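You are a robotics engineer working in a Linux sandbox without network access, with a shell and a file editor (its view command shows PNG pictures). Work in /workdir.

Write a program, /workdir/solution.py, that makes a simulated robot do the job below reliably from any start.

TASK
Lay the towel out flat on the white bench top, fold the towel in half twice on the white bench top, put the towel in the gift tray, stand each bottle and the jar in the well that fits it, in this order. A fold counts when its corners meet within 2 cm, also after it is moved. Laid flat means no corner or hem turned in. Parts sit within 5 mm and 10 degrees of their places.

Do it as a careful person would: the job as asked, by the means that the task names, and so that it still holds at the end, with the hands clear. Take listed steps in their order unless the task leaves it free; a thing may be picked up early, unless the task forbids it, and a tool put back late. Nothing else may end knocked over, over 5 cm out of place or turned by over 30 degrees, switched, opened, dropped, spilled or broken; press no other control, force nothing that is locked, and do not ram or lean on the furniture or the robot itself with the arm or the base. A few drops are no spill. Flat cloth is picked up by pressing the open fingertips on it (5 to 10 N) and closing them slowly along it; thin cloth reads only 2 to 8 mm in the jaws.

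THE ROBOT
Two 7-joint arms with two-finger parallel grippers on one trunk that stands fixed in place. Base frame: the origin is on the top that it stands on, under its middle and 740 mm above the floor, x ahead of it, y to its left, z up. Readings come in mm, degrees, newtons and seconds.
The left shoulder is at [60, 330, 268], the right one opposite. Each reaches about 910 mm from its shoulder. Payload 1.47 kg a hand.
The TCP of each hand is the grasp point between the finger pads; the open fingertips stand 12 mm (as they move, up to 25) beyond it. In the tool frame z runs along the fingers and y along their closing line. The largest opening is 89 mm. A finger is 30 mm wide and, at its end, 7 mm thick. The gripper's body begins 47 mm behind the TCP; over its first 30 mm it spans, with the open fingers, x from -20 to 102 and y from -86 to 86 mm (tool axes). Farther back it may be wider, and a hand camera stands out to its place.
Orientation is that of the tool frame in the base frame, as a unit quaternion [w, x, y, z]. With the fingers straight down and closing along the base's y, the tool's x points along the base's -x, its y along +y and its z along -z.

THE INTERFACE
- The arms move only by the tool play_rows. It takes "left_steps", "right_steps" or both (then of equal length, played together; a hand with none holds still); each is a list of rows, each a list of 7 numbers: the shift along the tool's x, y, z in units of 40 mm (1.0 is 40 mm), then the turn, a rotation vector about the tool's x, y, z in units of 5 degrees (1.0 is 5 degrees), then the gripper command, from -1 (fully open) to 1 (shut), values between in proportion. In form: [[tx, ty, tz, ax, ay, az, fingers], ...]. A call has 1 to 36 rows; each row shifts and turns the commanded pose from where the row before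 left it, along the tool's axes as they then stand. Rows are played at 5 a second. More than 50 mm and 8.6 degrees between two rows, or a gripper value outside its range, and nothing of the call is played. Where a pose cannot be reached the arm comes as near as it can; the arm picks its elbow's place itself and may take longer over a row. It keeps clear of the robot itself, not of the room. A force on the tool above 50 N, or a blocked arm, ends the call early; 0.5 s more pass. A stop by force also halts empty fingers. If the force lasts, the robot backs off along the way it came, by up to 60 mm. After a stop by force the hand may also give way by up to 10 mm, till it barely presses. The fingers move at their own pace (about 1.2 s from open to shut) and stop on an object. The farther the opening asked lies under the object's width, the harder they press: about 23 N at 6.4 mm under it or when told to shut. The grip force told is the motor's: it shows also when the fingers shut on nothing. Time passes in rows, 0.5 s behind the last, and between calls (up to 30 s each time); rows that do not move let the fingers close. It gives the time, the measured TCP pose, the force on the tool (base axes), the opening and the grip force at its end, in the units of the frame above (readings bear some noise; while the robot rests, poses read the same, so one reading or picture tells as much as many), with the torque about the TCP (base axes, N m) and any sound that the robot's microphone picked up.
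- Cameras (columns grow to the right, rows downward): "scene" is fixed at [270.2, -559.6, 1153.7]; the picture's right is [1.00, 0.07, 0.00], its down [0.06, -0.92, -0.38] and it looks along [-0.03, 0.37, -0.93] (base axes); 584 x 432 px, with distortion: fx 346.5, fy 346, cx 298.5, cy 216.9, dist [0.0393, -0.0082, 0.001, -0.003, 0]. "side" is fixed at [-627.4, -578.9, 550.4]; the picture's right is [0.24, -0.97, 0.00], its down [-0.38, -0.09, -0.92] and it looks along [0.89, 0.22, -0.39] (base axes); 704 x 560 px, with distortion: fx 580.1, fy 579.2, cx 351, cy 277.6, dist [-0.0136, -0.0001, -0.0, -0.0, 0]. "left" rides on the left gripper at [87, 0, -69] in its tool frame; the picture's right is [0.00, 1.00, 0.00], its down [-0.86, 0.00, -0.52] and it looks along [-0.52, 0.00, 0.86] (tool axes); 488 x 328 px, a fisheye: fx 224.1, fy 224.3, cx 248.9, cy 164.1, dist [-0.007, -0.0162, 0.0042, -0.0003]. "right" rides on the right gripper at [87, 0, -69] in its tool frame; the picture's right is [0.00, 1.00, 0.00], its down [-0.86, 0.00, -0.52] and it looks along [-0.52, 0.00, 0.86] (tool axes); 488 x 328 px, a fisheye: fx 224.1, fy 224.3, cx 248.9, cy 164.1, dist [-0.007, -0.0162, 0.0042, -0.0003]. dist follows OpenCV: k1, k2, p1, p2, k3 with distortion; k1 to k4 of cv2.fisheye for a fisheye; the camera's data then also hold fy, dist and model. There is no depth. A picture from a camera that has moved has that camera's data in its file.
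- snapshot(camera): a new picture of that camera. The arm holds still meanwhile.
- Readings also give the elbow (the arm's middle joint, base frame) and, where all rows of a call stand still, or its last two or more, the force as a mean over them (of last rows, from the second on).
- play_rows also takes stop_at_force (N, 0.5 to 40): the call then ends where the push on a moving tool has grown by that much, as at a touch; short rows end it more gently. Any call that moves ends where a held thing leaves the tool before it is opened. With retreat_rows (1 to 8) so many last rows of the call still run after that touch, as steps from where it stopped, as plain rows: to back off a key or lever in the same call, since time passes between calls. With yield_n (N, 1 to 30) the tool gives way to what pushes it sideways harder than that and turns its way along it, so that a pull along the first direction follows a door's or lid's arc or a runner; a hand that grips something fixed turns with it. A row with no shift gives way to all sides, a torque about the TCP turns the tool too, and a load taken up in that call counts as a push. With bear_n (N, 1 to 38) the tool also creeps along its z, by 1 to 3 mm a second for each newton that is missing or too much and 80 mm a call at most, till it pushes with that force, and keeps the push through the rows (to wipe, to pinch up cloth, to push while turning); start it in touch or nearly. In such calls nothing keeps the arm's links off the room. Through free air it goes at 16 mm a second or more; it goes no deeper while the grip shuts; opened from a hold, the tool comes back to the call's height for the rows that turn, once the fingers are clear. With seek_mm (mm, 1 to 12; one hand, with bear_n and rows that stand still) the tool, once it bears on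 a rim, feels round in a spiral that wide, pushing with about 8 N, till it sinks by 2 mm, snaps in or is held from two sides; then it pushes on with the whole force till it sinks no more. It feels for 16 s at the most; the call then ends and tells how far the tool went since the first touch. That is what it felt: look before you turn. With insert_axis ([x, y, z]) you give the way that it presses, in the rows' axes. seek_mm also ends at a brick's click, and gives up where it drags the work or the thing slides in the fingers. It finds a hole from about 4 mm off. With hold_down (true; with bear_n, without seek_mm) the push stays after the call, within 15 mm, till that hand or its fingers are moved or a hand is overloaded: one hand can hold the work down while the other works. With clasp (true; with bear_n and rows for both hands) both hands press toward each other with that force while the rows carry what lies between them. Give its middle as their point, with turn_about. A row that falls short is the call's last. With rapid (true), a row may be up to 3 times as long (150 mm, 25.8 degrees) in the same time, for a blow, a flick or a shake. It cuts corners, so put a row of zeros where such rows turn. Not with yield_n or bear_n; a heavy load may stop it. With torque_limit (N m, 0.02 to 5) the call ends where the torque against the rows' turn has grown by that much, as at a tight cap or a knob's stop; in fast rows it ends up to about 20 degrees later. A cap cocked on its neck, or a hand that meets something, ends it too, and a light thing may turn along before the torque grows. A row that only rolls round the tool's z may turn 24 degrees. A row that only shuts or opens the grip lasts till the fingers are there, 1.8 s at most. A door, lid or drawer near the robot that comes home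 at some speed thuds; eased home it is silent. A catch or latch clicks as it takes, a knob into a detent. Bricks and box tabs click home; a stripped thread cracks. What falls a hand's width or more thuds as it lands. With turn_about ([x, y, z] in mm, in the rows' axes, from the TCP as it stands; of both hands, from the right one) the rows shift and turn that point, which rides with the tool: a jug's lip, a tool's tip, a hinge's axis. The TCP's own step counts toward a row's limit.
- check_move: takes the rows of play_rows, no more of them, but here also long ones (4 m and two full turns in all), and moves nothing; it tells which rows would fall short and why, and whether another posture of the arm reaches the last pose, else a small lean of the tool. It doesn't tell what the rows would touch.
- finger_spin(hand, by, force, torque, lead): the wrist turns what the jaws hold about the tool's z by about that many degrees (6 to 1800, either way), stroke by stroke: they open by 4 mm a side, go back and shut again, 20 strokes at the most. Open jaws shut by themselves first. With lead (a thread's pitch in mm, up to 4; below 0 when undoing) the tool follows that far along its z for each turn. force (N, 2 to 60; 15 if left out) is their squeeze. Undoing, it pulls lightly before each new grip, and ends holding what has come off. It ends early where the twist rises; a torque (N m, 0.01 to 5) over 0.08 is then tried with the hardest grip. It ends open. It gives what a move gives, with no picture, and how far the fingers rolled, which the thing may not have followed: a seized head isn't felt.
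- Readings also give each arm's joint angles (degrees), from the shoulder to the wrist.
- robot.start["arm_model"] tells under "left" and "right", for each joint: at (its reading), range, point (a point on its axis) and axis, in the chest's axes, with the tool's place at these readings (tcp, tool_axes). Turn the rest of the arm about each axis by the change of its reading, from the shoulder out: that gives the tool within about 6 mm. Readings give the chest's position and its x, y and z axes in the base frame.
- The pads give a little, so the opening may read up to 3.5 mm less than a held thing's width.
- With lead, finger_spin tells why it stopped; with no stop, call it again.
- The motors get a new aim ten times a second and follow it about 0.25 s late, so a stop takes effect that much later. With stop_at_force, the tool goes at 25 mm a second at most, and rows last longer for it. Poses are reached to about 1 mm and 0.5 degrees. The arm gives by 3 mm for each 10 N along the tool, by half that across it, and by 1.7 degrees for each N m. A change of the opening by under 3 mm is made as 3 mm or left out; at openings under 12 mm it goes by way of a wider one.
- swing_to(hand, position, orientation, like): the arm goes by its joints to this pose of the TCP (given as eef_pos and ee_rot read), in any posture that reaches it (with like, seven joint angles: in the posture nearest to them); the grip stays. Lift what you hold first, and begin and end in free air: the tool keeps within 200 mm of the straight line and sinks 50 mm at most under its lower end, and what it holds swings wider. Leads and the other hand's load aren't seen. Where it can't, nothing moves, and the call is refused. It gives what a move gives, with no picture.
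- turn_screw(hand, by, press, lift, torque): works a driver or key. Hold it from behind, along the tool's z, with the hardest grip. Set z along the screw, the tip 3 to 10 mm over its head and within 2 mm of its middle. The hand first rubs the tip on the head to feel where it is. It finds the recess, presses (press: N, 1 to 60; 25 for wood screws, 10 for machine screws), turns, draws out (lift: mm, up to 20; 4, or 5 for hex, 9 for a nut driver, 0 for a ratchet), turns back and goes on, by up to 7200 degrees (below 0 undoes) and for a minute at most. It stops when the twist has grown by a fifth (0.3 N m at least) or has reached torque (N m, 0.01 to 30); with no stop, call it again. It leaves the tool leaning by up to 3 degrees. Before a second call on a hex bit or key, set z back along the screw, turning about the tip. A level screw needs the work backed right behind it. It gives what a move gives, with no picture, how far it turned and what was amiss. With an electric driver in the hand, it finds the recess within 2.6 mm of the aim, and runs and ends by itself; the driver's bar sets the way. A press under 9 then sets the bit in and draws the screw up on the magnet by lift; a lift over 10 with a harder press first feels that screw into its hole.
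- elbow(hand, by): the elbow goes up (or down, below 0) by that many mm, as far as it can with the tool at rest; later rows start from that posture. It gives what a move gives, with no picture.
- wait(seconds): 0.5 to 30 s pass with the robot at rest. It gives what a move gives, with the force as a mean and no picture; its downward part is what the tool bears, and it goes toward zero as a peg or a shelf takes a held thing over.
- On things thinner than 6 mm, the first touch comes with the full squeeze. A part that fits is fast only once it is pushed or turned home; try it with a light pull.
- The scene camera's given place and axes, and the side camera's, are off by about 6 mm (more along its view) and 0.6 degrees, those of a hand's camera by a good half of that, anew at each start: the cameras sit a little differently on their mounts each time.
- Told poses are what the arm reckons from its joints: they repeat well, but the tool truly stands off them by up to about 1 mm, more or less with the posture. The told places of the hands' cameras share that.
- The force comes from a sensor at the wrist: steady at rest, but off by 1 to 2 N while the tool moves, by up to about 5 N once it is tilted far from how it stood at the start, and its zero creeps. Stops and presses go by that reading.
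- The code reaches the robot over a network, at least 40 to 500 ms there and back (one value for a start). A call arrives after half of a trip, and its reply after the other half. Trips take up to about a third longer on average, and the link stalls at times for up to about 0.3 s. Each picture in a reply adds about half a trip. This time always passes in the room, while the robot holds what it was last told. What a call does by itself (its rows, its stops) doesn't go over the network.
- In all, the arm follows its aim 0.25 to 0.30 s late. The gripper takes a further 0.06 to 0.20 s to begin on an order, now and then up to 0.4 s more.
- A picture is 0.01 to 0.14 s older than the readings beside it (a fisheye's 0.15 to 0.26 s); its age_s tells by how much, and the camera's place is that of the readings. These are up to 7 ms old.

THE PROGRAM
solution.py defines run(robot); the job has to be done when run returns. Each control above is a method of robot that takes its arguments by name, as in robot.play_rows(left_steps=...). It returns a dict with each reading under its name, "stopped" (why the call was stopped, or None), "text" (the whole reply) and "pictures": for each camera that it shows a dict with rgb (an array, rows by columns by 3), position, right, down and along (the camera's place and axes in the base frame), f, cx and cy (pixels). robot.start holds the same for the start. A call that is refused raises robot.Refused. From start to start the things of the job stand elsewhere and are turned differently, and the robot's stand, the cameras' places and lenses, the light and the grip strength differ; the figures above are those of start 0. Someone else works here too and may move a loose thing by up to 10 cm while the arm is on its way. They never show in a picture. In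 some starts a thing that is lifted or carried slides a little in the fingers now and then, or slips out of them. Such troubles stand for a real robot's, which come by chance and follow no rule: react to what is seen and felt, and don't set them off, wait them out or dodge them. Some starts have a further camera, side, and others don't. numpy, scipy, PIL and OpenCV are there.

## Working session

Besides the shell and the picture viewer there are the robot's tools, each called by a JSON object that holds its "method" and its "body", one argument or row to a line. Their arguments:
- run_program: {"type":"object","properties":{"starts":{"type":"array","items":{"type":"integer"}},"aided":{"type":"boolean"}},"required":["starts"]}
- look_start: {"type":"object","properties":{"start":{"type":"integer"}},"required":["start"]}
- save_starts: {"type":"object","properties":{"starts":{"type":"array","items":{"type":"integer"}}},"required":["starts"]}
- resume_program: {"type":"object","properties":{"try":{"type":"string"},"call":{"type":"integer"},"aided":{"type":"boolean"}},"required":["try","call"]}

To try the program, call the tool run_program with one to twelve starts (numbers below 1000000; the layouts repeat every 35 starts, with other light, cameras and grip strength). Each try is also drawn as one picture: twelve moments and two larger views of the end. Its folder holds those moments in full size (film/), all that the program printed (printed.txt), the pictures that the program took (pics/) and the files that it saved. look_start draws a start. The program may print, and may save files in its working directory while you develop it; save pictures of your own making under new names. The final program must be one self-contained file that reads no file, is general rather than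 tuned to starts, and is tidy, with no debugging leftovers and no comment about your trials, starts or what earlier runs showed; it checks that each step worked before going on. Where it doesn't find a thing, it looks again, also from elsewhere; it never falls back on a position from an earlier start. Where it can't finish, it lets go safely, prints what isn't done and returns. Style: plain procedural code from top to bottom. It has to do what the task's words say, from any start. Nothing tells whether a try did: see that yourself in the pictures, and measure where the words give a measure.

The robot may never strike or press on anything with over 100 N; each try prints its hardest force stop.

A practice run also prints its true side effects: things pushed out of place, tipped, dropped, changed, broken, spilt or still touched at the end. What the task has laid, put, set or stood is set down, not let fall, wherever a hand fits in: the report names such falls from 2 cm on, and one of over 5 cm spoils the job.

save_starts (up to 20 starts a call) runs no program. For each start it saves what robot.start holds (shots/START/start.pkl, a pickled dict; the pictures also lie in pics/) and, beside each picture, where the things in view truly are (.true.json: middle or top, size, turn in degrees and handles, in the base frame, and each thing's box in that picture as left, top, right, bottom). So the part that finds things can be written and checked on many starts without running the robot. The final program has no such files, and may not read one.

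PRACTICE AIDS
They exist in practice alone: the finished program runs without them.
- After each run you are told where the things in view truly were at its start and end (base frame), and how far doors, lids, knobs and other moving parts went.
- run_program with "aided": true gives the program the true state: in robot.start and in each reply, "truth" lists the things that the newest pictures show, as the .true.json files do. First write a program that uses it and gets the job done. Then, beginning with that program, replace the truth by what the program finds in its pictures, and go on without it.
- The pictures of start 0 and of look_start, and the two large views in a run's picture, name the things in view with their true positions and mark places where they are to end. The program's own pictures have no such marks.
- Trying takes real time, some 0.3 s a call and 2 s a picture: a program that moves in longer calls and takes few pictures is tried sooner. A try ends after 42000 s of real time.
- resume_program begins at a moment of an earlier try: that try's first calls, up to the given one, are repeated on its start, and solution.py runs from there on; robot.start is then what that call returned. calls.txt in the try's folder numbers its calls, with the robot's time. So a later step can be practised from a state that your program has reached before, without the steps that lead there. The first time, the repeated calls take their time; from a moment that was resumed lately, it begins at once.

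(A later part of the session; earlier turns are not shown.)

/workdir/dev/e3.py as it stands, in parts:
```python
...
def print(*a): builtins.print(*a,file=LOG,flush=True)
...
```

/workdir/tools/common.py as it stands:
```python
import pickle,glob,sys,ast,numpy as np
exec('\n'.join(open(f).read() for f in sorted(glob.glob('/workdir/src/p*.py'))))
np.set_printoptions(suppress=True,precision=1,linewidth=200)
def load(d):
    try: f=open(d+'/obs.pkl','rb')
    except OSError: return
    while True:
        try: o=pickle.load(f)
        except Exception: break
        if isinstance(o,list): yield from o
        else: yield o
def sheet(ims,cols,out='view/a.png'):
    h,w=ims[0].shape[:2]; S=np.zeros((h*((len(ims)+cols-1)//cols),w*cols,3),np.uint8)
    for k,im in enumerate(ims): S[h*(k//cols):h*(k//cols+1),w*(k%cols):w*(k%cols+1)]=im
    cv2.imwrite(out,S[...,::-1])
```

{"method": "run_program", "body": {
  "starts": [290,291,292,293,295,296,306,307,311,312,313,384]
}}

```text
start 290: the program ran to its end; ended at 526 s after 242 calls; force stops 0; side effects: none; picture: runs/122_start290/film.png
truly, at the start (base frame, mm): towel middle [265.0, 341.0, 21.0], its own corners [[268.0, 257.0, 3.0], [357.0, 360.0, 4.0], [165.0, 452.0, 3.0], [229.0, 219.0, 17.0]], 28% lying open; white bench top top [320.0, 150.0, 0.0], turned -90.0 degrees; tray top [328.0, -200.0, 5.0], turned -90.0 degrees; round conditioner bottle middle [411.0, -377.0, 44.0], turned 1.0 degrees; small shampoo bottle middle [289.0, -393.0, 51.0], turned -80.0 degrees; small mask jar middle [201.0, -412.0, 23.0], turned -58.0 degrees
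truly, at the end (base frame, mm): towel middle [327.0, -201.0, 17.0], its own corners [[430.0, -137.0, 23.0], [416.0, -137.0, 27.0], [427.0, -134.0, 8.0], [428.0, -137.0, 17.0]], 26% lying open; white bench top top [320.0, 150.0, 0.0], turned -90.0 degrees; tray top [328.0, -201.0, 5.0], turned -90.0 degrees; round conditioner bottle middle [499.0, -135.0, 49.0], turned -74.0 degrees; small shampoo bottle middle [499.0, -195.0, 56.0], turned -90.0 degrees; small mask jar middle [499.0, -266.0, 28.0], turned -117.0 degrees

start 291: the program ran to its end; ended at 699 s after 288 calls; force stops 0; side effects: none; picture: runs/122_start291/film.png
truly, at the start (base frame, mm): towel middle [310.0, 239.0, 20.0], its own corners [[343.0, 174.0, 3.0], [371.0, 303.0, 3.0], [135.0, 247.0, 5.0], [367.0, 141.0, 28.0]], 32% lying open; white bench top top [320.0, 50.0, 0.0], turned -90.0 degrees; tray top [328.0, -300.0, 5.0], turned -90.0 degrees; round conditioner bottle middle [333.0, -504.0, 44.0], turned -27.0 degrees; small shampoo bottle middle [166.0, -488.0, 51.0], turned -117.0 degrees; small mask jar middle [202.0, -560.0, 23.0], turned -24.0 degrees
truly, at the end (base frame, mm): towel middle [327.0, -300.0, 16.0], its own corners [[428.0, -234.0, 13.0], [424.0, -226.0, 8.0], [428.0, -242.0, 27.0], [430.0, -234.0, 23.0]], 27% lying open; white bench top top [320.0, 50.0, 0.0], turned -90.0 degrees; tray top [328.0, -300.0, 5.0], turned -90.0 degrees; round conditioner bottle middle [500.0, -234.0, 49.0], turned -87.0 degrees; small shampoo bottle middle [500.0, -293.0, 56.0], turned -90.0 degrees; small mask jar middle [500.0, -364.0, 28.0], turned -55.0 degrees

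start 292: the program ran to its end; ended at 2050 s after 851 calls; force stops 0; side effects: none; picture: runs/122_start292/film.png
truly, at the start (base frame, mm): towel middle [368.0, 357.0, 21.0], its own corners [[393.0, 301.0, 3.0], [444.0, 408.0, 5.0], [223.0, 407.0, 3.0], [402.0, 242.0, 22.0]], 30% lying open; white bench top top [320.0, 150.0, 0.0], turned -90.0 degrees; tray top [328.0, -200.0, 5.0], turned -90.0 degrees; round conditioner bottle middle [333.0, -428.0, 44.0], turned 117.0 degrees; small shampoo bottle middle [507.0, -384.0, 51.0], turned 97.0 degrees; small mask jar middle [419.0, -396.0, 23.0], turned 87.0 degrees; gift tray middle [360.0, -200.0, 13.0], turned -90.0 degrees
truly, at the end (base frame, mm): towel middle [323.0, -200.0, 16.0], its own corners [[429.0, -138.0, 19.0], [414.0, -141.0, 31.0], [427.0, -131.0, 8.0], [426.0, -136.0, 14.0]], 26% lying open; white bench top top [320.0, 150.0, 0.0], turned -90.0 degrees; tray top [323.0, -203.0, 5.0], turned -90.0 degrees; round conditioner bottle middle [494.0, -139.0, 49.0], turned 45.0 degrees; small shampoo bottle middle [495.0, -197.0, 56.0], turned 88.0 degrees; small mask jar middle [494.0, -267.0, 28.0], turned 68.0 degrees

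start 293: the program ran to its end; ended at 552 s after 258 calls; force stops 0; side effects: none; picture: runs/122_start293/film.png
truly, at the start (base frame, mm): towel middle [316.0, 502.0, 22.0], its own corners [[312.0, 445.0, 3.0], [397.0, 529.0, 3.0], [220.0, 607.0, 3.0], [284.0, 377.0, 14.0]], 30% lying open; white bench top top [320.0, 200.0, 0.0], turned -90.0 degrees; tray top [328.0, -150.0, 5.0], turned -90.0 degrees; round conditioner bottle middle [383.0, -334.0, 44.0], turned 79.0 degrees; small shampoo bottle middle [461.0, -300.0, 51.0], turned -140.0 degrees; small mask jar middle [310.0, -337.0, 23.0], turned 162.0 degrees; gift tray middle [360.0, -150.0, 13.0], turned -90.0 degrees
truly, at the end (base frame, mm): towel middle [327.0, -150.0, 16.0], its own corners [[432.0, -84.0, 19.0], [416.0, -85.0, 25.0], [431.0, -83.0, 8.0], [431.0, -86.0, 14.0]], 26% lying open; white bench top top [320.0, 200.0, 0.0], turned -90.0 degrees; tray top [328.0, -150.0, 5.0], turned -90.0 degrees; round conditioner bottle middle [501.0, -83.0, 49.0], turned 125.0 degrees; small shampoo bottle middle [500.0, -144.0, 56.0], turned -90.0 degrees; small mask jar middle [501.0, -215.0, 28.0], turned -137.0 degrees

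start 295: the program ran to its end; ended at 368 s after 197 calls; force stops 0; side effects: none; picture: runs/122_start295/film.png
truly, at the start (base frame, mm): towel middle [396.0, 338.0, 21.0], its own corners [[415.0, 271.0, 3.0], [475.0, 381.0, 3.0], [272.0, 423.0, 3.0], [407.0, 219.0, 23.0]], 30% lying open; white bench top top [320.0, 100.0, 0.0], turned -90.0 degrees; tray top [328.0, -250.0, 5.0], turned -90.0 degrees; round conditioner bottle middle [497.0, -430.0, 44.0], turned 45.0 degrees; small shampoo bottle middle [276.0, -494.0, 51.0], turned -58.0 degrees; small mask jar middle [240.0, -421.0, 23.0], turned 106.0 degrees; gift tray middle [360.0, -250.0, 13.0], turned -90.0 degrees
truly, at the end (base frame, mm): towel middle [327.0, -248.0, 16.0], its own corners [[432.0, -183.0, 14.0], [430.0, -175.0, 8.0], [419.0, -187.0, 26.0], [433.0, -183.0, 20.0]], 26% lying open; white bench top top [320.0, 100.0, 0.0], turned -90.0 degrees; tray top [328.0, -250.0, 5.0], turned -90.0 degrees; round conditioner bottle middle [500.0, -183.0, 49.0], turned -28.0 degrees; small shampoo bottle middle [500.0, -244.0, 56.0], turned -89.0 degrees; small mask jar middle [500.0, -314.0, 28.0], turned 107.0 degrees

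start 296: the program ran to its end; ended at 659 s after 289 calls; force stops 0; side effects: none; picture: runs/122_start296/film.png
truly, at the start (base frame, mm): towel middle [377.0, -36.0, 20.0], its own corners [[394.0, -100.0, 3.0], [470.0, -2.0, 3.0], [277.0, 62.0, 3.0], [370.0, -157.0, 21.0]], 33% lying open; white bench top top [320.0, -250.0, 0.0], turned -90.0 degrees; tray top [328.0, -600.0, 5.0], turned -90.0 degrees; round conditioner bottle middle [473.0, -796.0, 44.0], turned 88.0 degrees; small shampoo bottle middle [266.0, -814.0, 51.0], turned 71.0 degrees; small mask jar middle [90.0, -712.0, 23.0], turned -76.0 degrees
truly, at the end (base frame, mm): towel middle [330.0, -603.0, 17.0], its own corners [[430.0, -537.0, 20.0], [415.0, -538.0, 26.0], [430.0, -528.0, 8.0], [432.0, -534.0, 14.0]], 25% lying open; white bench top top [320.0, -250.0, 0.0], turned -90.0 degrees; tray top [329.0, -601.0, 5.0], turned -89.0 degrees; round conditioner bottle middle [501.0, -533.0, 49.0], turned 45.0 degrees; small shampoo bottle middle [501.0, -595.0, 56.0], turned 92.0 degrees; small mask jar middle [502.0, -663.0, 28.0], turned -11.0 degrees; gift tray middle [361.0, -601.0, 13.0], turned -89.0 degrees

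start 306: the program ran to its end; ended at 664 s after 287 calls; force stops 0; side effects: none; picture: runs/122_start306/film.png
truly, at the start (base frame, mm): towel middle [188.0, 87.0, 20.0], its own corners [[190.0, 25.0, 3.0], [286.0, 105.0, 3.0], [106.0, 186.0, 3.0], [159.0, -34.0, 14.0]], 31% lying open; white bench top top [220.0, -150.0, 0.0], turned -90.0 degrees; tray top [228.0, -500.0, 5.0], turned -90.0 degrees; round conditioner bottle middle [358.0, -655.0, 44.0], turned -118.0 degrees; small shampoo bottle middle [235.0, -716.0, 51.0], turned -132.0 degrees; small mask jar middle [66.0, -685.0, 23.0], turned -108.0 degrees; gift tray middle [260.0, -500.0, 13.0], turned -90.0 degrees
truly, at the end (base frame, mm): towel middle [227.0, -502.0, 16.0], its own corners [[333.0, -440.0, 16.0], [332.0, -437.0, 8.0], [326.0, -443.0, 29.0], [334.0, -441.0, 22.0]], 26% lying open; white bench top top [220.0, -150.0, 0.0], turned -90.0 degrees; tray top [228.0, -501.0, 5.0], turned -90.0 degrees; round conditioner bottle middle [400.0, -435.0, 49.0], turned -164.0 degrees; small shampoo bottle middle [399.0, -495.0, 56.0], turned -90.0 degrees; small mask jar middle [400.0, -565.0, 28.0], turned -107.0 degrees; gift tray middle [260.0, -501.0, 13.0], turned -90.0 degrees

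start 307: the program ran to its end; ended at 530 s after 245 calls; force stops 0; side effects: none; picture: runs/122_start307/film.png
truly, at the start (base frame, mm): towel middle [295.0, -22.0, 19.0], its own corners [[291.0, -91.0, 3.0], [386.0, -9.0, 3.0], [184.0, 122.0, 3.0], [232.0, -136.0, 14.0]], 36% lying open; white bench top top [320.0, -250.0, 0.0], turned -90.0 degrees; tray top [328.0, -600.0, 5.0], turned -90.0 degrees; round conditioner bottle middle [305.0, -801.0, 44.0], turned -13.0 degrees; small shampoo bottle middle [417.0, -817.0, 51.0], turned -90.0 degrees; small mask jar middle [84.0, -781.0, 23.0], turned -1.0 degrees
truly, at the end (base frame, mm): towel middle [327.0, -601.0, 17.0], its own corners [[428.0, -538.0, 25.0], [429.0, -532.0, 17.0], [427.0, -539.0, 13.0], [423.0, -530.0, 10.0]], 26% lying open; white bench top top [320.0, -250.0, 0.0], turned -90.0 degrees; tray top [328.0, -601.0, 5.0], turned -90.0 degrees; round conditioner bottle middle [500.0, -534.0, 49.0], turned -45.0 degrees; small shampoo bottle middle [500.0, -594.0, 56.0], turned -90.0 degrees; small mask jar middle [501.0, -664.0, 28.0], turned -15.0 degrees; gift tray middle [360.0, -601.0, 13.0], turned -90.0 degrees

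start 311: the program ran to its end; ended at 467 s after 244 calls; force stops 0; side effects: none; picture: runs/122_start311/film.png
truly, at the start (base frame, mm): towel middle [404.0, 298.0, 19.0], its own corners [[382.0, 229.0, 3.0], [491.0, 302.0, 3.0], [287.0, 432.0, 5.0], [370.0, 183.0, 20.0]], 33% lying open; white bench top top [320.0, 50.0, 0.0], turned -90.0 degrees; tray top [328.0, -300.0, 5.0], turned -90.0 degrees; round conditioner bottle middle [345.0, -471.0, 44.0], turned 121.0 degrees; small shampoo bottle middle [441.0, -450.0, 51.0], turned 5.0 degrees; small mask jar middle [240.0, -525.0, 23.0], turned -126.0 degrees; gift tray middle [360.0, -300.0, 13.0], turned -90.0 degrees
truly, at the end (base frame, mm): towel middle [327.0, -298.0, 16.0], its own corners [[430.0, -233.0, 15.0], [428.0, -226.0, 11.0], [422.0, -236.0, 26.0], [431.0, -232.0, 21.0]], 27% lying open; white bench top top [320.0, 50.0, 0.0], turned -90.0 degrees; tray top [327.0, -300.0, 5.0], turned -90.0 degrees; round conditioner bottle middle [498.0, -234.0, 49.0], turned 62.0 degrees; small shampoo bottle middle [499.0, -293.0, 56.0], turned 90.0 degrees; small mask jar middle [498.0, -363.0, 28.0], turned -156.0 degrees

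start 312: the program ran to its end; ended at 774 s after 320 calls; force stops 0; side effects: none; picture: runs/122_start312/film.png
truly, at the start (base frame, mm): towel middle [354.0, 237.0, 19.0], its own corners [[331.0, 164.0, 3.0], [440.0, 247.0, 3.0], [290.0, 371.0, 4.0], [282.0, 135.0, 7.0]], 31% lying open; white bench top top [320.0, -50.0, 0.0], turned -90.0 degrees; tray top [328.0, -400.0, 5.0], turned -90.0 degrees; round conditioner bottle middle [277.0, -650.0, 44.0], turned -162.0 degrees; small shampoo bottle middle [127.0, -574.0, 51.0], turned -172.0 degrees; small mask jar middle [398.0, -640.0, 23.0], turned 62.0 degrees
truly, at the end (base frame, mm): towel middle [329.0, -406.0, 17.0], its own corners [[429.0, -337.0, 8.0], [430.0, -339.0, 13.0], [430.0, -340.0, 19.0], [419.0, -341.0, 27.0]], 26% lying open; white bench top top [320.0, -50.0, 0.0], turned -90.0 degrees; tray top [328.0, -404.0, 5.0], turned -89.0 degrees; round conditioner bottle middle [500.0, -337.0, 49.0], turned 169.0 degrees; small shampoo bottle middle [501.0, -397.0, 56.0], turned -90.0 degrees; small mask jar middle [501.0, -467.0, 28.0], turned 16.0 degrees; gift tray middle [360.0, -404.0, 13.0], turned -89.0 degrees

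start 313: the program ran to its end; ended at 510 s after 227 calls; force stops 0; side effects: none; picture: runs/122_start313/film.png
truly, at the start (base frame, mm): towel middle [294.0, 259.0, 22.0], its own corners [[312.0, 202.0, 3.0], [365.0, 310.0, 3.0], [162.0, 301.0, 3.0], [355.0, 171.0, 16.0]], 29% lying open; white bench top top [320.0, 50.0, 0.0], turned -90.0 degrees; tray top [328.0, -300.0, 5.0], turned -90.0 degrees; round conditioner bottle middle [441.0, -453.0, 44.0], turned -153.0 degrees; small shampoo bottle middle [541.0, -470.0, 51.0], turned -173.0 degrees; small mask jar middle [254.0, -494.0, 23.0], turned 155.0 degrees
truly, at the end (base frame, mm): towel middle [327.0, -301.0, 16.0], its own corners [[432.0, -237.0, 15.0], [432.0, -231.0, 8.0], [422.0, -242.0, 25.0], [432.0, -237.0, 26.0]], 26% lying open; white bench top top [320.0, 50.0, 0.0], turned -90.0 degrees; tray top [328.0, -301.0, 5.0], turned -90.0 degrees; round conditioner bottle middle [501.0, -234.0, 49.0], turned 177.0 degrees; small shampoo bottle middle [500.0, -294.0, 56.0], turned -90.0 degrees; small mask jar middle [501.0, -364.0, 28.0], turned 80.0 degrees

start 384: the program ran to its end; ended at 1056 s after 486 calls; force stops 1, the hardest at 65 N; side effects: none; picture: runs/122_start384/film.png
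truly, at the start (base frame, mm): towel middle [137.0, 114.0, 20.0], its own corners [[198.0, 91.0, 3.0], [144.0, 203.0, 4.0], [-9.0, 67.0, 3.0], [240.0, 44.0, 23.0]], 27% lying open; white bench top top [262.0, -92.0, 0.0], turned -45.0 degrees; tray top [515.0, -334.0, 5.0], turned -45.0 degrees; round conditioner bottle middle [623.0, -504.0, 44.0], turned 139.0 degrees; small shampoo bottle middle [737.0, -365.0, 51.0], turned -10.0 degrees; small mask jar middle [381.0, -573.0, 23.0], turned -168.0 degrees; gift tray middle [537.0, -311.0, 13.0], turned -45.0 degrees
truly, at the end (base frame, mm): towel middle [518.0, -341.0, 17.0], its own corners [[548.0, -223.0, 19.0], [539.0, -235.0, 31.0], [537.0, -218.0, 10.0], [543.0, -220.0, 14.0]], 26% lying open; white bench top top [262.0, -92.0, 0.0], turned -45.0 degrees; tray top [520.0, -340.0, 5.0], turned -45.0 degrees; round conditioner bottle middle [594.0, -172.0, 49.0], turned 104.0 degrees; small shampoo bottle middle [636.0, -213.0, 56.0], turned -44.0 degrees; small mask jar middle [686.0, -262.0, 28.0], turned -148.0 degrees
```

```bash
cd /workdir; python - <<'E'
import numpy as np
from scipy.spatial.distance import pdist
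C={290:[[430,-137,23],[416,-137,27],[427,-134,8],[428,-137,17]],291:[[428,-234,13],[424,-226,8],[428,-242,27],[430,-234,23]],292:[[429,-138,19],[414,-141,31],[427,-131,8],[426,-136,14]],293:[[432,-84,19],[416,-85,25],[431,-83,8],[431,-86,14]],295:[[432,-183,14],[430,-175,8],[419,-187,26],[433,-183,20]],296:[[430,-537,20],[415,-538,26],[430,-528,8],[432,-534,14]],306:[[333,-440,16],[332,-437,8],[326,-443,29],[334,-441,22]],307:[[428,-538,25],[429,-532,17],[427,-539,13],[423,-530,10]],311:[[430,-233,15],[428,-226,11],[422,-236,26],[431,-232,21]],312:[[429,-337,8],[430,-339,13],[430,-340,19],[419,-341,27]],313:[[432,-237,15],[432,-231,8],[422,-242,25],[432,-237,26]],384:[[548,-223,19],[539,-235,31],[537,-218,10],[543,-220,14]]}
print({k:(round(pdist(np.array(c)[:,:2]).max(),1),round(pdist(c).max(),1)) for k,c in C.items()})
E
ls runs/122_start384; head -3 runs/122_start384/calls.txt | cut -c1-250; grep -n -i "stop\|force" runs/122_start384/calls.txt | cut -c1-220 | head -20
```

```text
{290: (np.float64(14.0), np.float64(22.2)), 291: (np.float64(16.5), np.float64(25.2)), 292: (np.float64(16.4), np.float64(28.2)), 293: (np.float64(16.0), np.float64(22.8)), 295: (np.float64(16.3), np.float64(24.3)), 296: (np.float64(18.0), np.float64(25.5)), 306: (np.float64(8.5), np.float64(22.6)), 307: (np.float64(9.8), np.float64(17.7)), 311: (np.float64(11.7), np.float64(19.0)), 312: (np.float64(11.2), np.float64(21.8)), 313: (np.float64(14.9), np.float64(22.6)), 384: (np.float64(17.1), np.float64(27.1))}
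calls.txt
film
film.png
pics
printed.txt
solution.py
1 0.1 s snapshot
2 2.8 s play_rows
3 4.7 s play_rows
```

View /workdir/runs/122_start384/film.png

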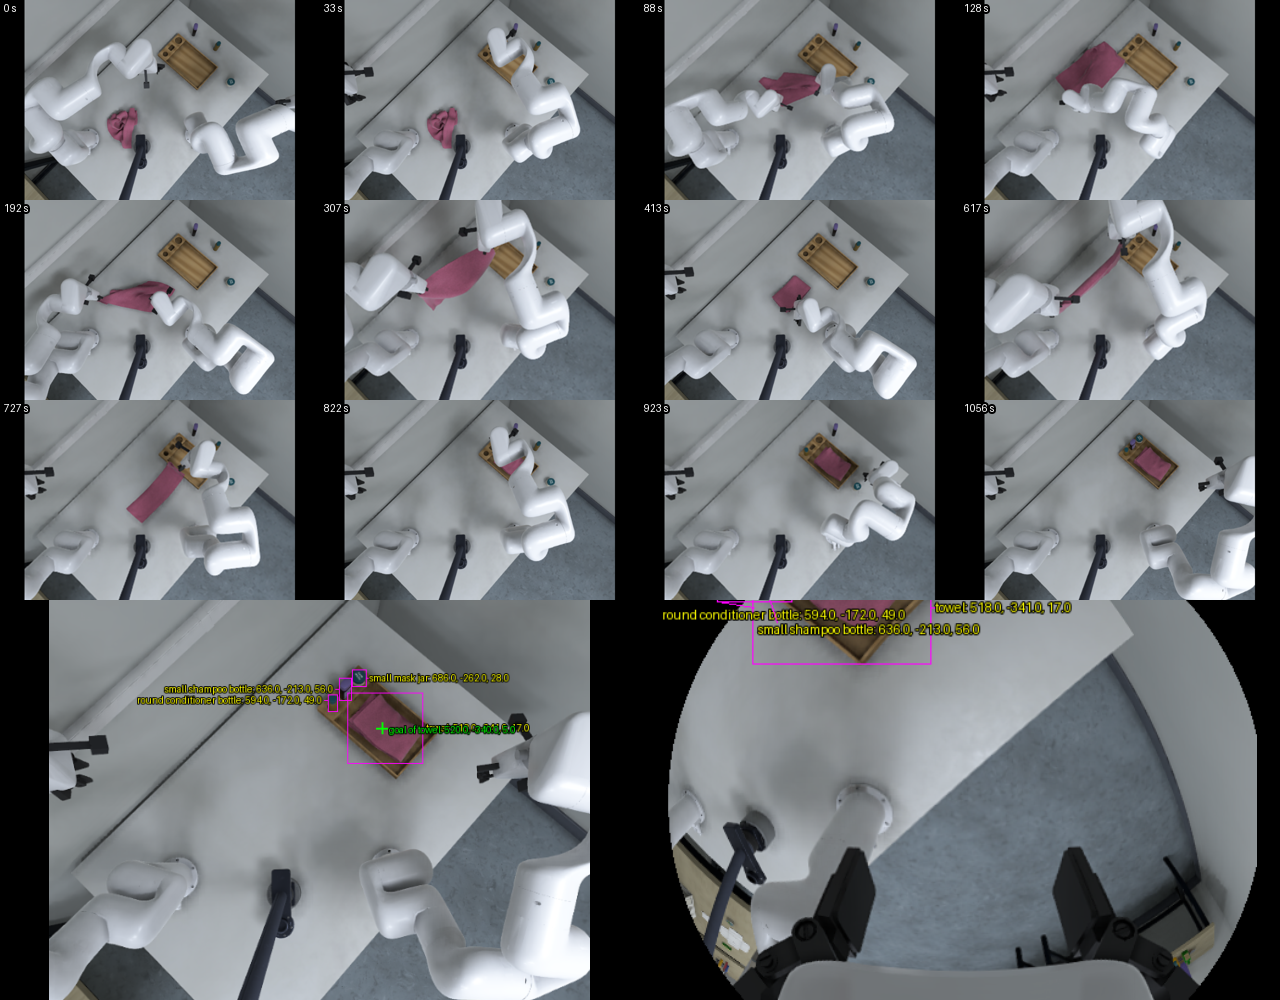

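```bash
cd /workdir && cat tools/calls.py | head -20; python - <<'E'
L=[l.split() for l in open('/workdir/runs/122_start384/calls.txt')]
print(set(' '.join(l[3:]) for l in L))
t=0; s=''
for l in L:
    k={'snapshot':'\n%s@%s S'%(l[0],l[1]),'play_rows':'','swing_to':'sw','elbow':'el','wait':'w','check_move':'c'}[l[3]]
    s+=' '+k+('%.0f'%(float(l[1])-t) if l[3] in('play_rows',) else ''); t=float(l[1])
print(s.replace('\n',' | '))
E
ls runs/122_start384/pics | wc -l; ls runs/122_start384/film
```

```text
import pickle,sys,numpy as np
from PIL import Image,ImageDraw
d=sys.argv[1]; calls=[int(c) for c in sys.argv[2:]]
O=[]; f=open(d+'/obs.pkl','rb')
while True:
    try: O.append(pickle.load(f))
    except EOFError: break
ims=[]
for o in O:
    if o['call'] in calls:
        im=Image.fromarray(o['cam']['rgb']); ImageDraw.Draw(im).text((2,2),str(o['call']),fill='yellow'); ims.append(im)
W=Image.new('RGB',(488*min(3,len(ims)),328*((len(ims)+2)//3)))
for k,im in enumerate(ims): W.paste(im,(488*(k%3),328*(k//3)))
W.save('view/a.png')
{'play_rows', 'swing_to', 'wait', 'snapshot', 'check_move', 'elbow'}
  | 1@0.1 S 3 2 2  | 5@7.2 S sw 6  | 8@15.3 S 2  | 10@17.7 S 3  | 12@20.4 S 4  | 14@24.8 S 4  | 16@28.6 S 2  | 18@30.5 S 2  | 20@32.9 S  | 21@33.1 S 3 2  | 24@38.5 S sw 3 el 1 1 5 1 4 3 5 4 1 3  | 38@72.7 S 6 1 1 7 1 3 w 2 w 4 5 4 1 5  | 53@114.4 S 4  | 55@118.0 S 3 1 1 5 1 4 3 5 2 1 3  | 67@147.3 S 3 1 1 1 4 4 23 1 1 1 2 1  | 80@192.4 S 4  | 82@196.0 S sw sw 5 1 1 10 1 5 4 5 2 1 3  | 96@237.8 S 4 2 1 12 1 3 w 1 w 1 w 5 5 4 1 4  | 113@285.1 S 4 1 1 10 1 2 2 1 w 2 w 4 4 3 1 2 2  | 131@328.2 S sw 6  | 134@335.7 S 7 2 1 1 10 1 5 3 2 3 3 2  | 147@376.1 S 2  | 149@378.6 S sw 2 1 9 4  | 155@397.1 S 4 3 2 2 2 2  | 162@409.8 S 3  | 164@412.4 S  | 165@412.6 S 2  | 167@415.2 S 3 1 1 5 1 4 3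 5 3 1 3  | 179@445.2 S sw 3 2 el 1 1 11 1 2 2 w 1 w 4 4 2 1 6  | 198@492.6 S sw 4 1 1 12 1 3 1 w 2 w 6 3 3 1 3  | 215@536.4 S 5 2 el 2 1 11 1 3 w 1 w 4 4 2 2 2 4  | 233@584.6 S 5  | 235@589.5 S sw 6 2 1 12 1 3 w 1 w 4 4 1 2 1 6  | 252@638.4 S sw 4 2 2 1 2 6 1 3 w 1 w 4 4 3 2 5  | 270@681.8 S sw 6  | 273@689.8 S sw 4 2 1 1 7 1 6 3 2 3 3 1  | 287@724.8 S 2  | 289@727.4 S 4  | 291@731.0 S sw 4 1 14 4  | 297@755.4 S 4 3 2 2 2 2  | 304@768.5 S sw 2 1  | 308@775.8 S 4 1 1 8 5 7 2 3  | 317@806.3 S 2 1 4 2 2  | 323@817.1 S 2  | 325@819.7 S 2  | 327@822.3 S  | 328@822.5 S 3  | 330@825.3 S  | 331@825.4 S 2  | 333@827.8 S 3  | 335@831.3 S  | 336@831.5 S 3  | 338@834.7 S 2  | 340@837.1 S 4 c 2  | 344@842.5 S 2 4 3  | 348@850.9 S 1 5  | 351@856.6 S 2  | 353@858.8 S 4 4 2 2 2  | 359@872.5 S 2  | 361@874.4 S 2 c 1  | 365@877.6 S 2 4 2  | 369@885.2 S 1 5  | 372@891.0 S 2  | 374@893.1 S 1 3 2 2 2  | 380@902.7 S 2  | 382@904.8 S 5  | 384@909.7 S 1 sw 2 c 1  | 390@916.3 S 1 2 2 2 2 1 2  | 398@927.8 S 2  | 400@929.4 S 1  | 402@930.9 S 2 c 1  | 406@934.0 S 1 2 2  | 410@939.9 S 1 1 5  | 414@947.3 S 1 3  | 417@951.6 S 2  | 419@953.7 S 3 c 1  | 423@957.7 S 2 2 2  | 427@964.4 S 1 6  | 430@971.1 S 3  | 432@973.9 S 1 3 2 2 2  | 438@984.0 S 2  | 440@986.4 S 2  | 442@988.7 S 3 c 1  | 446@992.7 S 2 4 2  | 450@1000.0 S 1 4  | 453@1004.8 S 5 4 2 2 1  | 459@1018.6 S 1  | 461@1019.9 S 2 c 1  | 465@1023.0 S 2 4 2  | 469@1030.5 S 1 5  | 472@1036.8 S 2  | 474@1038.7 S 1 3 2 2 2  | 480@1047.9 S 2  | 482@1050.0 S 2  | 484@1052.1 S 1 3
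198
00_0s.png
01_33s.png
02_88s.png
03_128s.png
04_192s.png
05_307s.png
06_413s.png
07_617s.png
08_727s.png
09_822s.png
10_923s.png
11_1056s.png
```

```bash
cd /workdir && sed -n 66,81p runs/122_start384/calls.txt | tr '\n' ';'; cat > solution.py <<'E'
def run(robot):
    s=robot.start; print(s['stopped']); print(s['text'][:900])
    raise SystemExit
E
```

```text
66 147.3 s play_rows;67 147.3 s snapshot;68 150.4 s play_rows;69 151.8 s play_rows;70 152.8 s play_rows;71 153.8 s play_rows;72 158.3 s play_rows;73 162.7 s play_rows;74 185.5 s play_rows;75 186.8 s play_rows;76 187.6 s play_rows;77 188.9 s play_rows;78 191.1 s play_rows;79 192.3 s play_rows;80 192.4 s snapshot;81 195.9 s play_rows;
```

{"method": "resume_program", "body": {
  "try": "122_start384",
  "call": 74,
  "aided": true
}}

```text
start 384: the program ran to its end; ended at 186 s after 0 calls; force stops 0; side effects: gt towel is still touched; picture: runs/123_start384/film.png
truly, at the start (base frame, mm): towel middle [137.0, 114.0, 20.0], its own corners [[198.0, 91.0, 3.0], [144.0, 203.0, 4.0], [-9.0, 67.0, 3.0], [240.0, 44.0, 23.0]], 27% lying open; white bench top top [262.0, -92.0, 0.0], turned -45.0 degrees; tray top [515.0, -334.0, 5.0], turned -45.0 degrees; round conditioner bottle middle [623.0, -504.0, 44.0], turned 139.0 degrees; small shampoo bottle middle [737.0, -365.0, 51.0], turned -10.0 degrees; small mask jar middle [381.0, -573.0, 23.0], turned -168.0 degrees; gift tray middle [537.0, -311.0, 13.0], turned -45.0 degrees
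truly, at the end (base frame, mm): towel middle [323.0, 28.0, 12.0], its own corners [[353.0, -221.0, 4.0], [224.0, -125.0, 2.0], [294.0, 255.0, 19.0], [366.0, 122.0, 8.0]], 49% lying open; white bench top top [262.0, -92.0, 0.0], turned -45.0 degrees; tray top [515.0, -334.0, 5.0], turned -45.0 degrees; round conditioner bottle middle [623.0, -504.0, 44.0], turned 139.0 degrees; small shampoo bottle middle [737.0, -365.0, 51.0], turned -10.0 degrees; small mask jar middle [381.0, -573.0, 23.0], turned -168.0 degrees; gift tray middle [537.0, -311.0, 13.0], turned -45.0 degrees
None
time: 185.5
left_eef_pos: [297.2, 253.8, 30.8]
left_ee_rot: [0.004, 0.994, -0.112, 0.009]
left_contact_force: [-0.8, 0.6, 6.8]
left_mean force: [-1.02, -0.59, 6.94]
left_torque: [-0.1, -0.05, -0.03]
left_finger_gap: 4.4
left_finger_force: 28.5
left_joint angles: [10.2, -16.7, 10.1, 174.2, 8.8, 21.4, -1.1]
left_elbow: [24.1, 326.9, 564.0]
right_eef_pos: [228.2, -118.6, 28.2]
right_ee_rot: [-0.013, 0.951, -0.308, 0.006]
right_contact_force: [0.2, -0.2, 7.3]
right_mean force: [-0.09, -0.04, 6.99]
right_torque: [-0.04, -0.04, 0.0]
right_finger_gap: 1.6
right_finger_force: 0.0
right_joint angles: [37.1, -11.8, 17.5, 170.5, 9.9, 19.4, 80.8]
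right_elbow: [42.1, -324.2, 565.0]
left joints allow a turn about the tool's z of: [220.0, -170.0]
right joints allow a turn about the tool's z of: [110.0, -310.0]
chest position: [-0.2, -0.0, 268.0]
chest axes: [[1.0, 0.0, 0.0001], [0.0, 1.0, 0.0], [-0.000
```

```bash
cd /workdir && cp dev/solution_122.py solution.py
```

```text
(no output)
```

```bash
cd /workdir && cat tools/pics.py | head; ls runs/122_start384/pics | grep png | tail -48 | tr '\n' ' '; python - <<'E'
import json,glob
for f in sorted(glob.glob('/workdir/runs/122_start384/pics/*.json'))[-30:-16]:
    j=json.load(open(f)); print(f[-14:],j.get('position'),j.get('along'))
E
```

```text
# pics.py rundir [first last] [cols size R]: top views of the hand pictures of any run (no hooks needed)
exec(open('/workdir/tools/common.py').read())
import json,os
def loadpic(f):
    p=json.load(open(f[:-4]+'.json')); p={k:(np.array(v) if isinstance(v,list) else v) for k,v in p.items()}; p['rgb']=cv2.imread(f)[...,::-1].copy(); p.setdefault('model','plain'); return p
def flat_info(towel):
    corners=[c for c in corners_of(towel) if abs(c["angle"]-90)<25]
    s='n%d ang %s area %.3f'%(len(corners),[int(c['angle']) for c in corners_of(towel)],towel['area']/TOWEL_LONG/TOWEL_SHORT)
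    if len(corners)==4:
        tips=np.array([c['tip'] for c in corners]); sides=np.linalg.norm(np.roll(tips,-1,0)-tips,axis=1)
378_right.png 379_scene.png 381_right.png 383_right.png 384_scene.png 386_right.png 388_right.png 392_right.png 396_right.png 399_right.png 401_right.png 407_right.png 409_right.png 414_right.png 418_right.png 421_right.png 423_right.png 429_right.png 431_right.png 433_right.png 439_right.png 448_right.png 450_right.png 452_right.png 456_right.png 460_right.png 464_right.png 467_right.png 469_right.png 473_right.png 477_right.png 480_right.png 483_right.png 489_right.png 491_right.png 493_right.png 497_right.png 501_right.png 504_right.png 510_right.png 512_right.png 516_right.png 521_right.png 524_right.png 526_right.png 532_right.png 534_right.png 536_right.png 431_right.json [593.5, -171.4, 294.2] [-0.2053, 0.1913, -0.9598]
433_right.json [380.0, -574.2, 245.6] [-0.2247, 0.1706, -0.9594]
439_right.json [454.7, -618.0, 161.8] [-0.4557, 0.2612, -0.851]
448_right.json [380.8, -573.2, 246.5] [-0.2298, 0.1658, -0.959]
450_right.json [352.9, -484.7, 246.8] [-0.2459, 0.1316, -0.9604]
452_right.json [354.1, -486.0, 245.9] [-0.2467, 0.1327, -0.9599]
456_right.json [428.8, -530.2, 163.6] [-0.449, 0.2596, -0.8549]
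460_right.json [429.7, -528.9, 117.7] [-0.4514, 0.2609, -0.8533]
464_right.json [722.1, -204.2, 225.9] [-0.5062, 0.1321, -0.8523]
467_right.json [355.4, -487.3, 245.0] [-0.2442, 0.128, -0.9613]
469_right.json [358.6, -498.6, 247.3] [-0.2426, 0.1348, -0.9607]
473_right.json [433.2, -543.3, 163.1] [-0.4502, 0.2609, -0.8539]
477_right.json [434.0, -542.8, 118.4] [-0.4458, 0.257, -0.8575]
480_right.json [722.4, -206.0, 226.3] [-0.4975, 0.1303, -0.8576]
```

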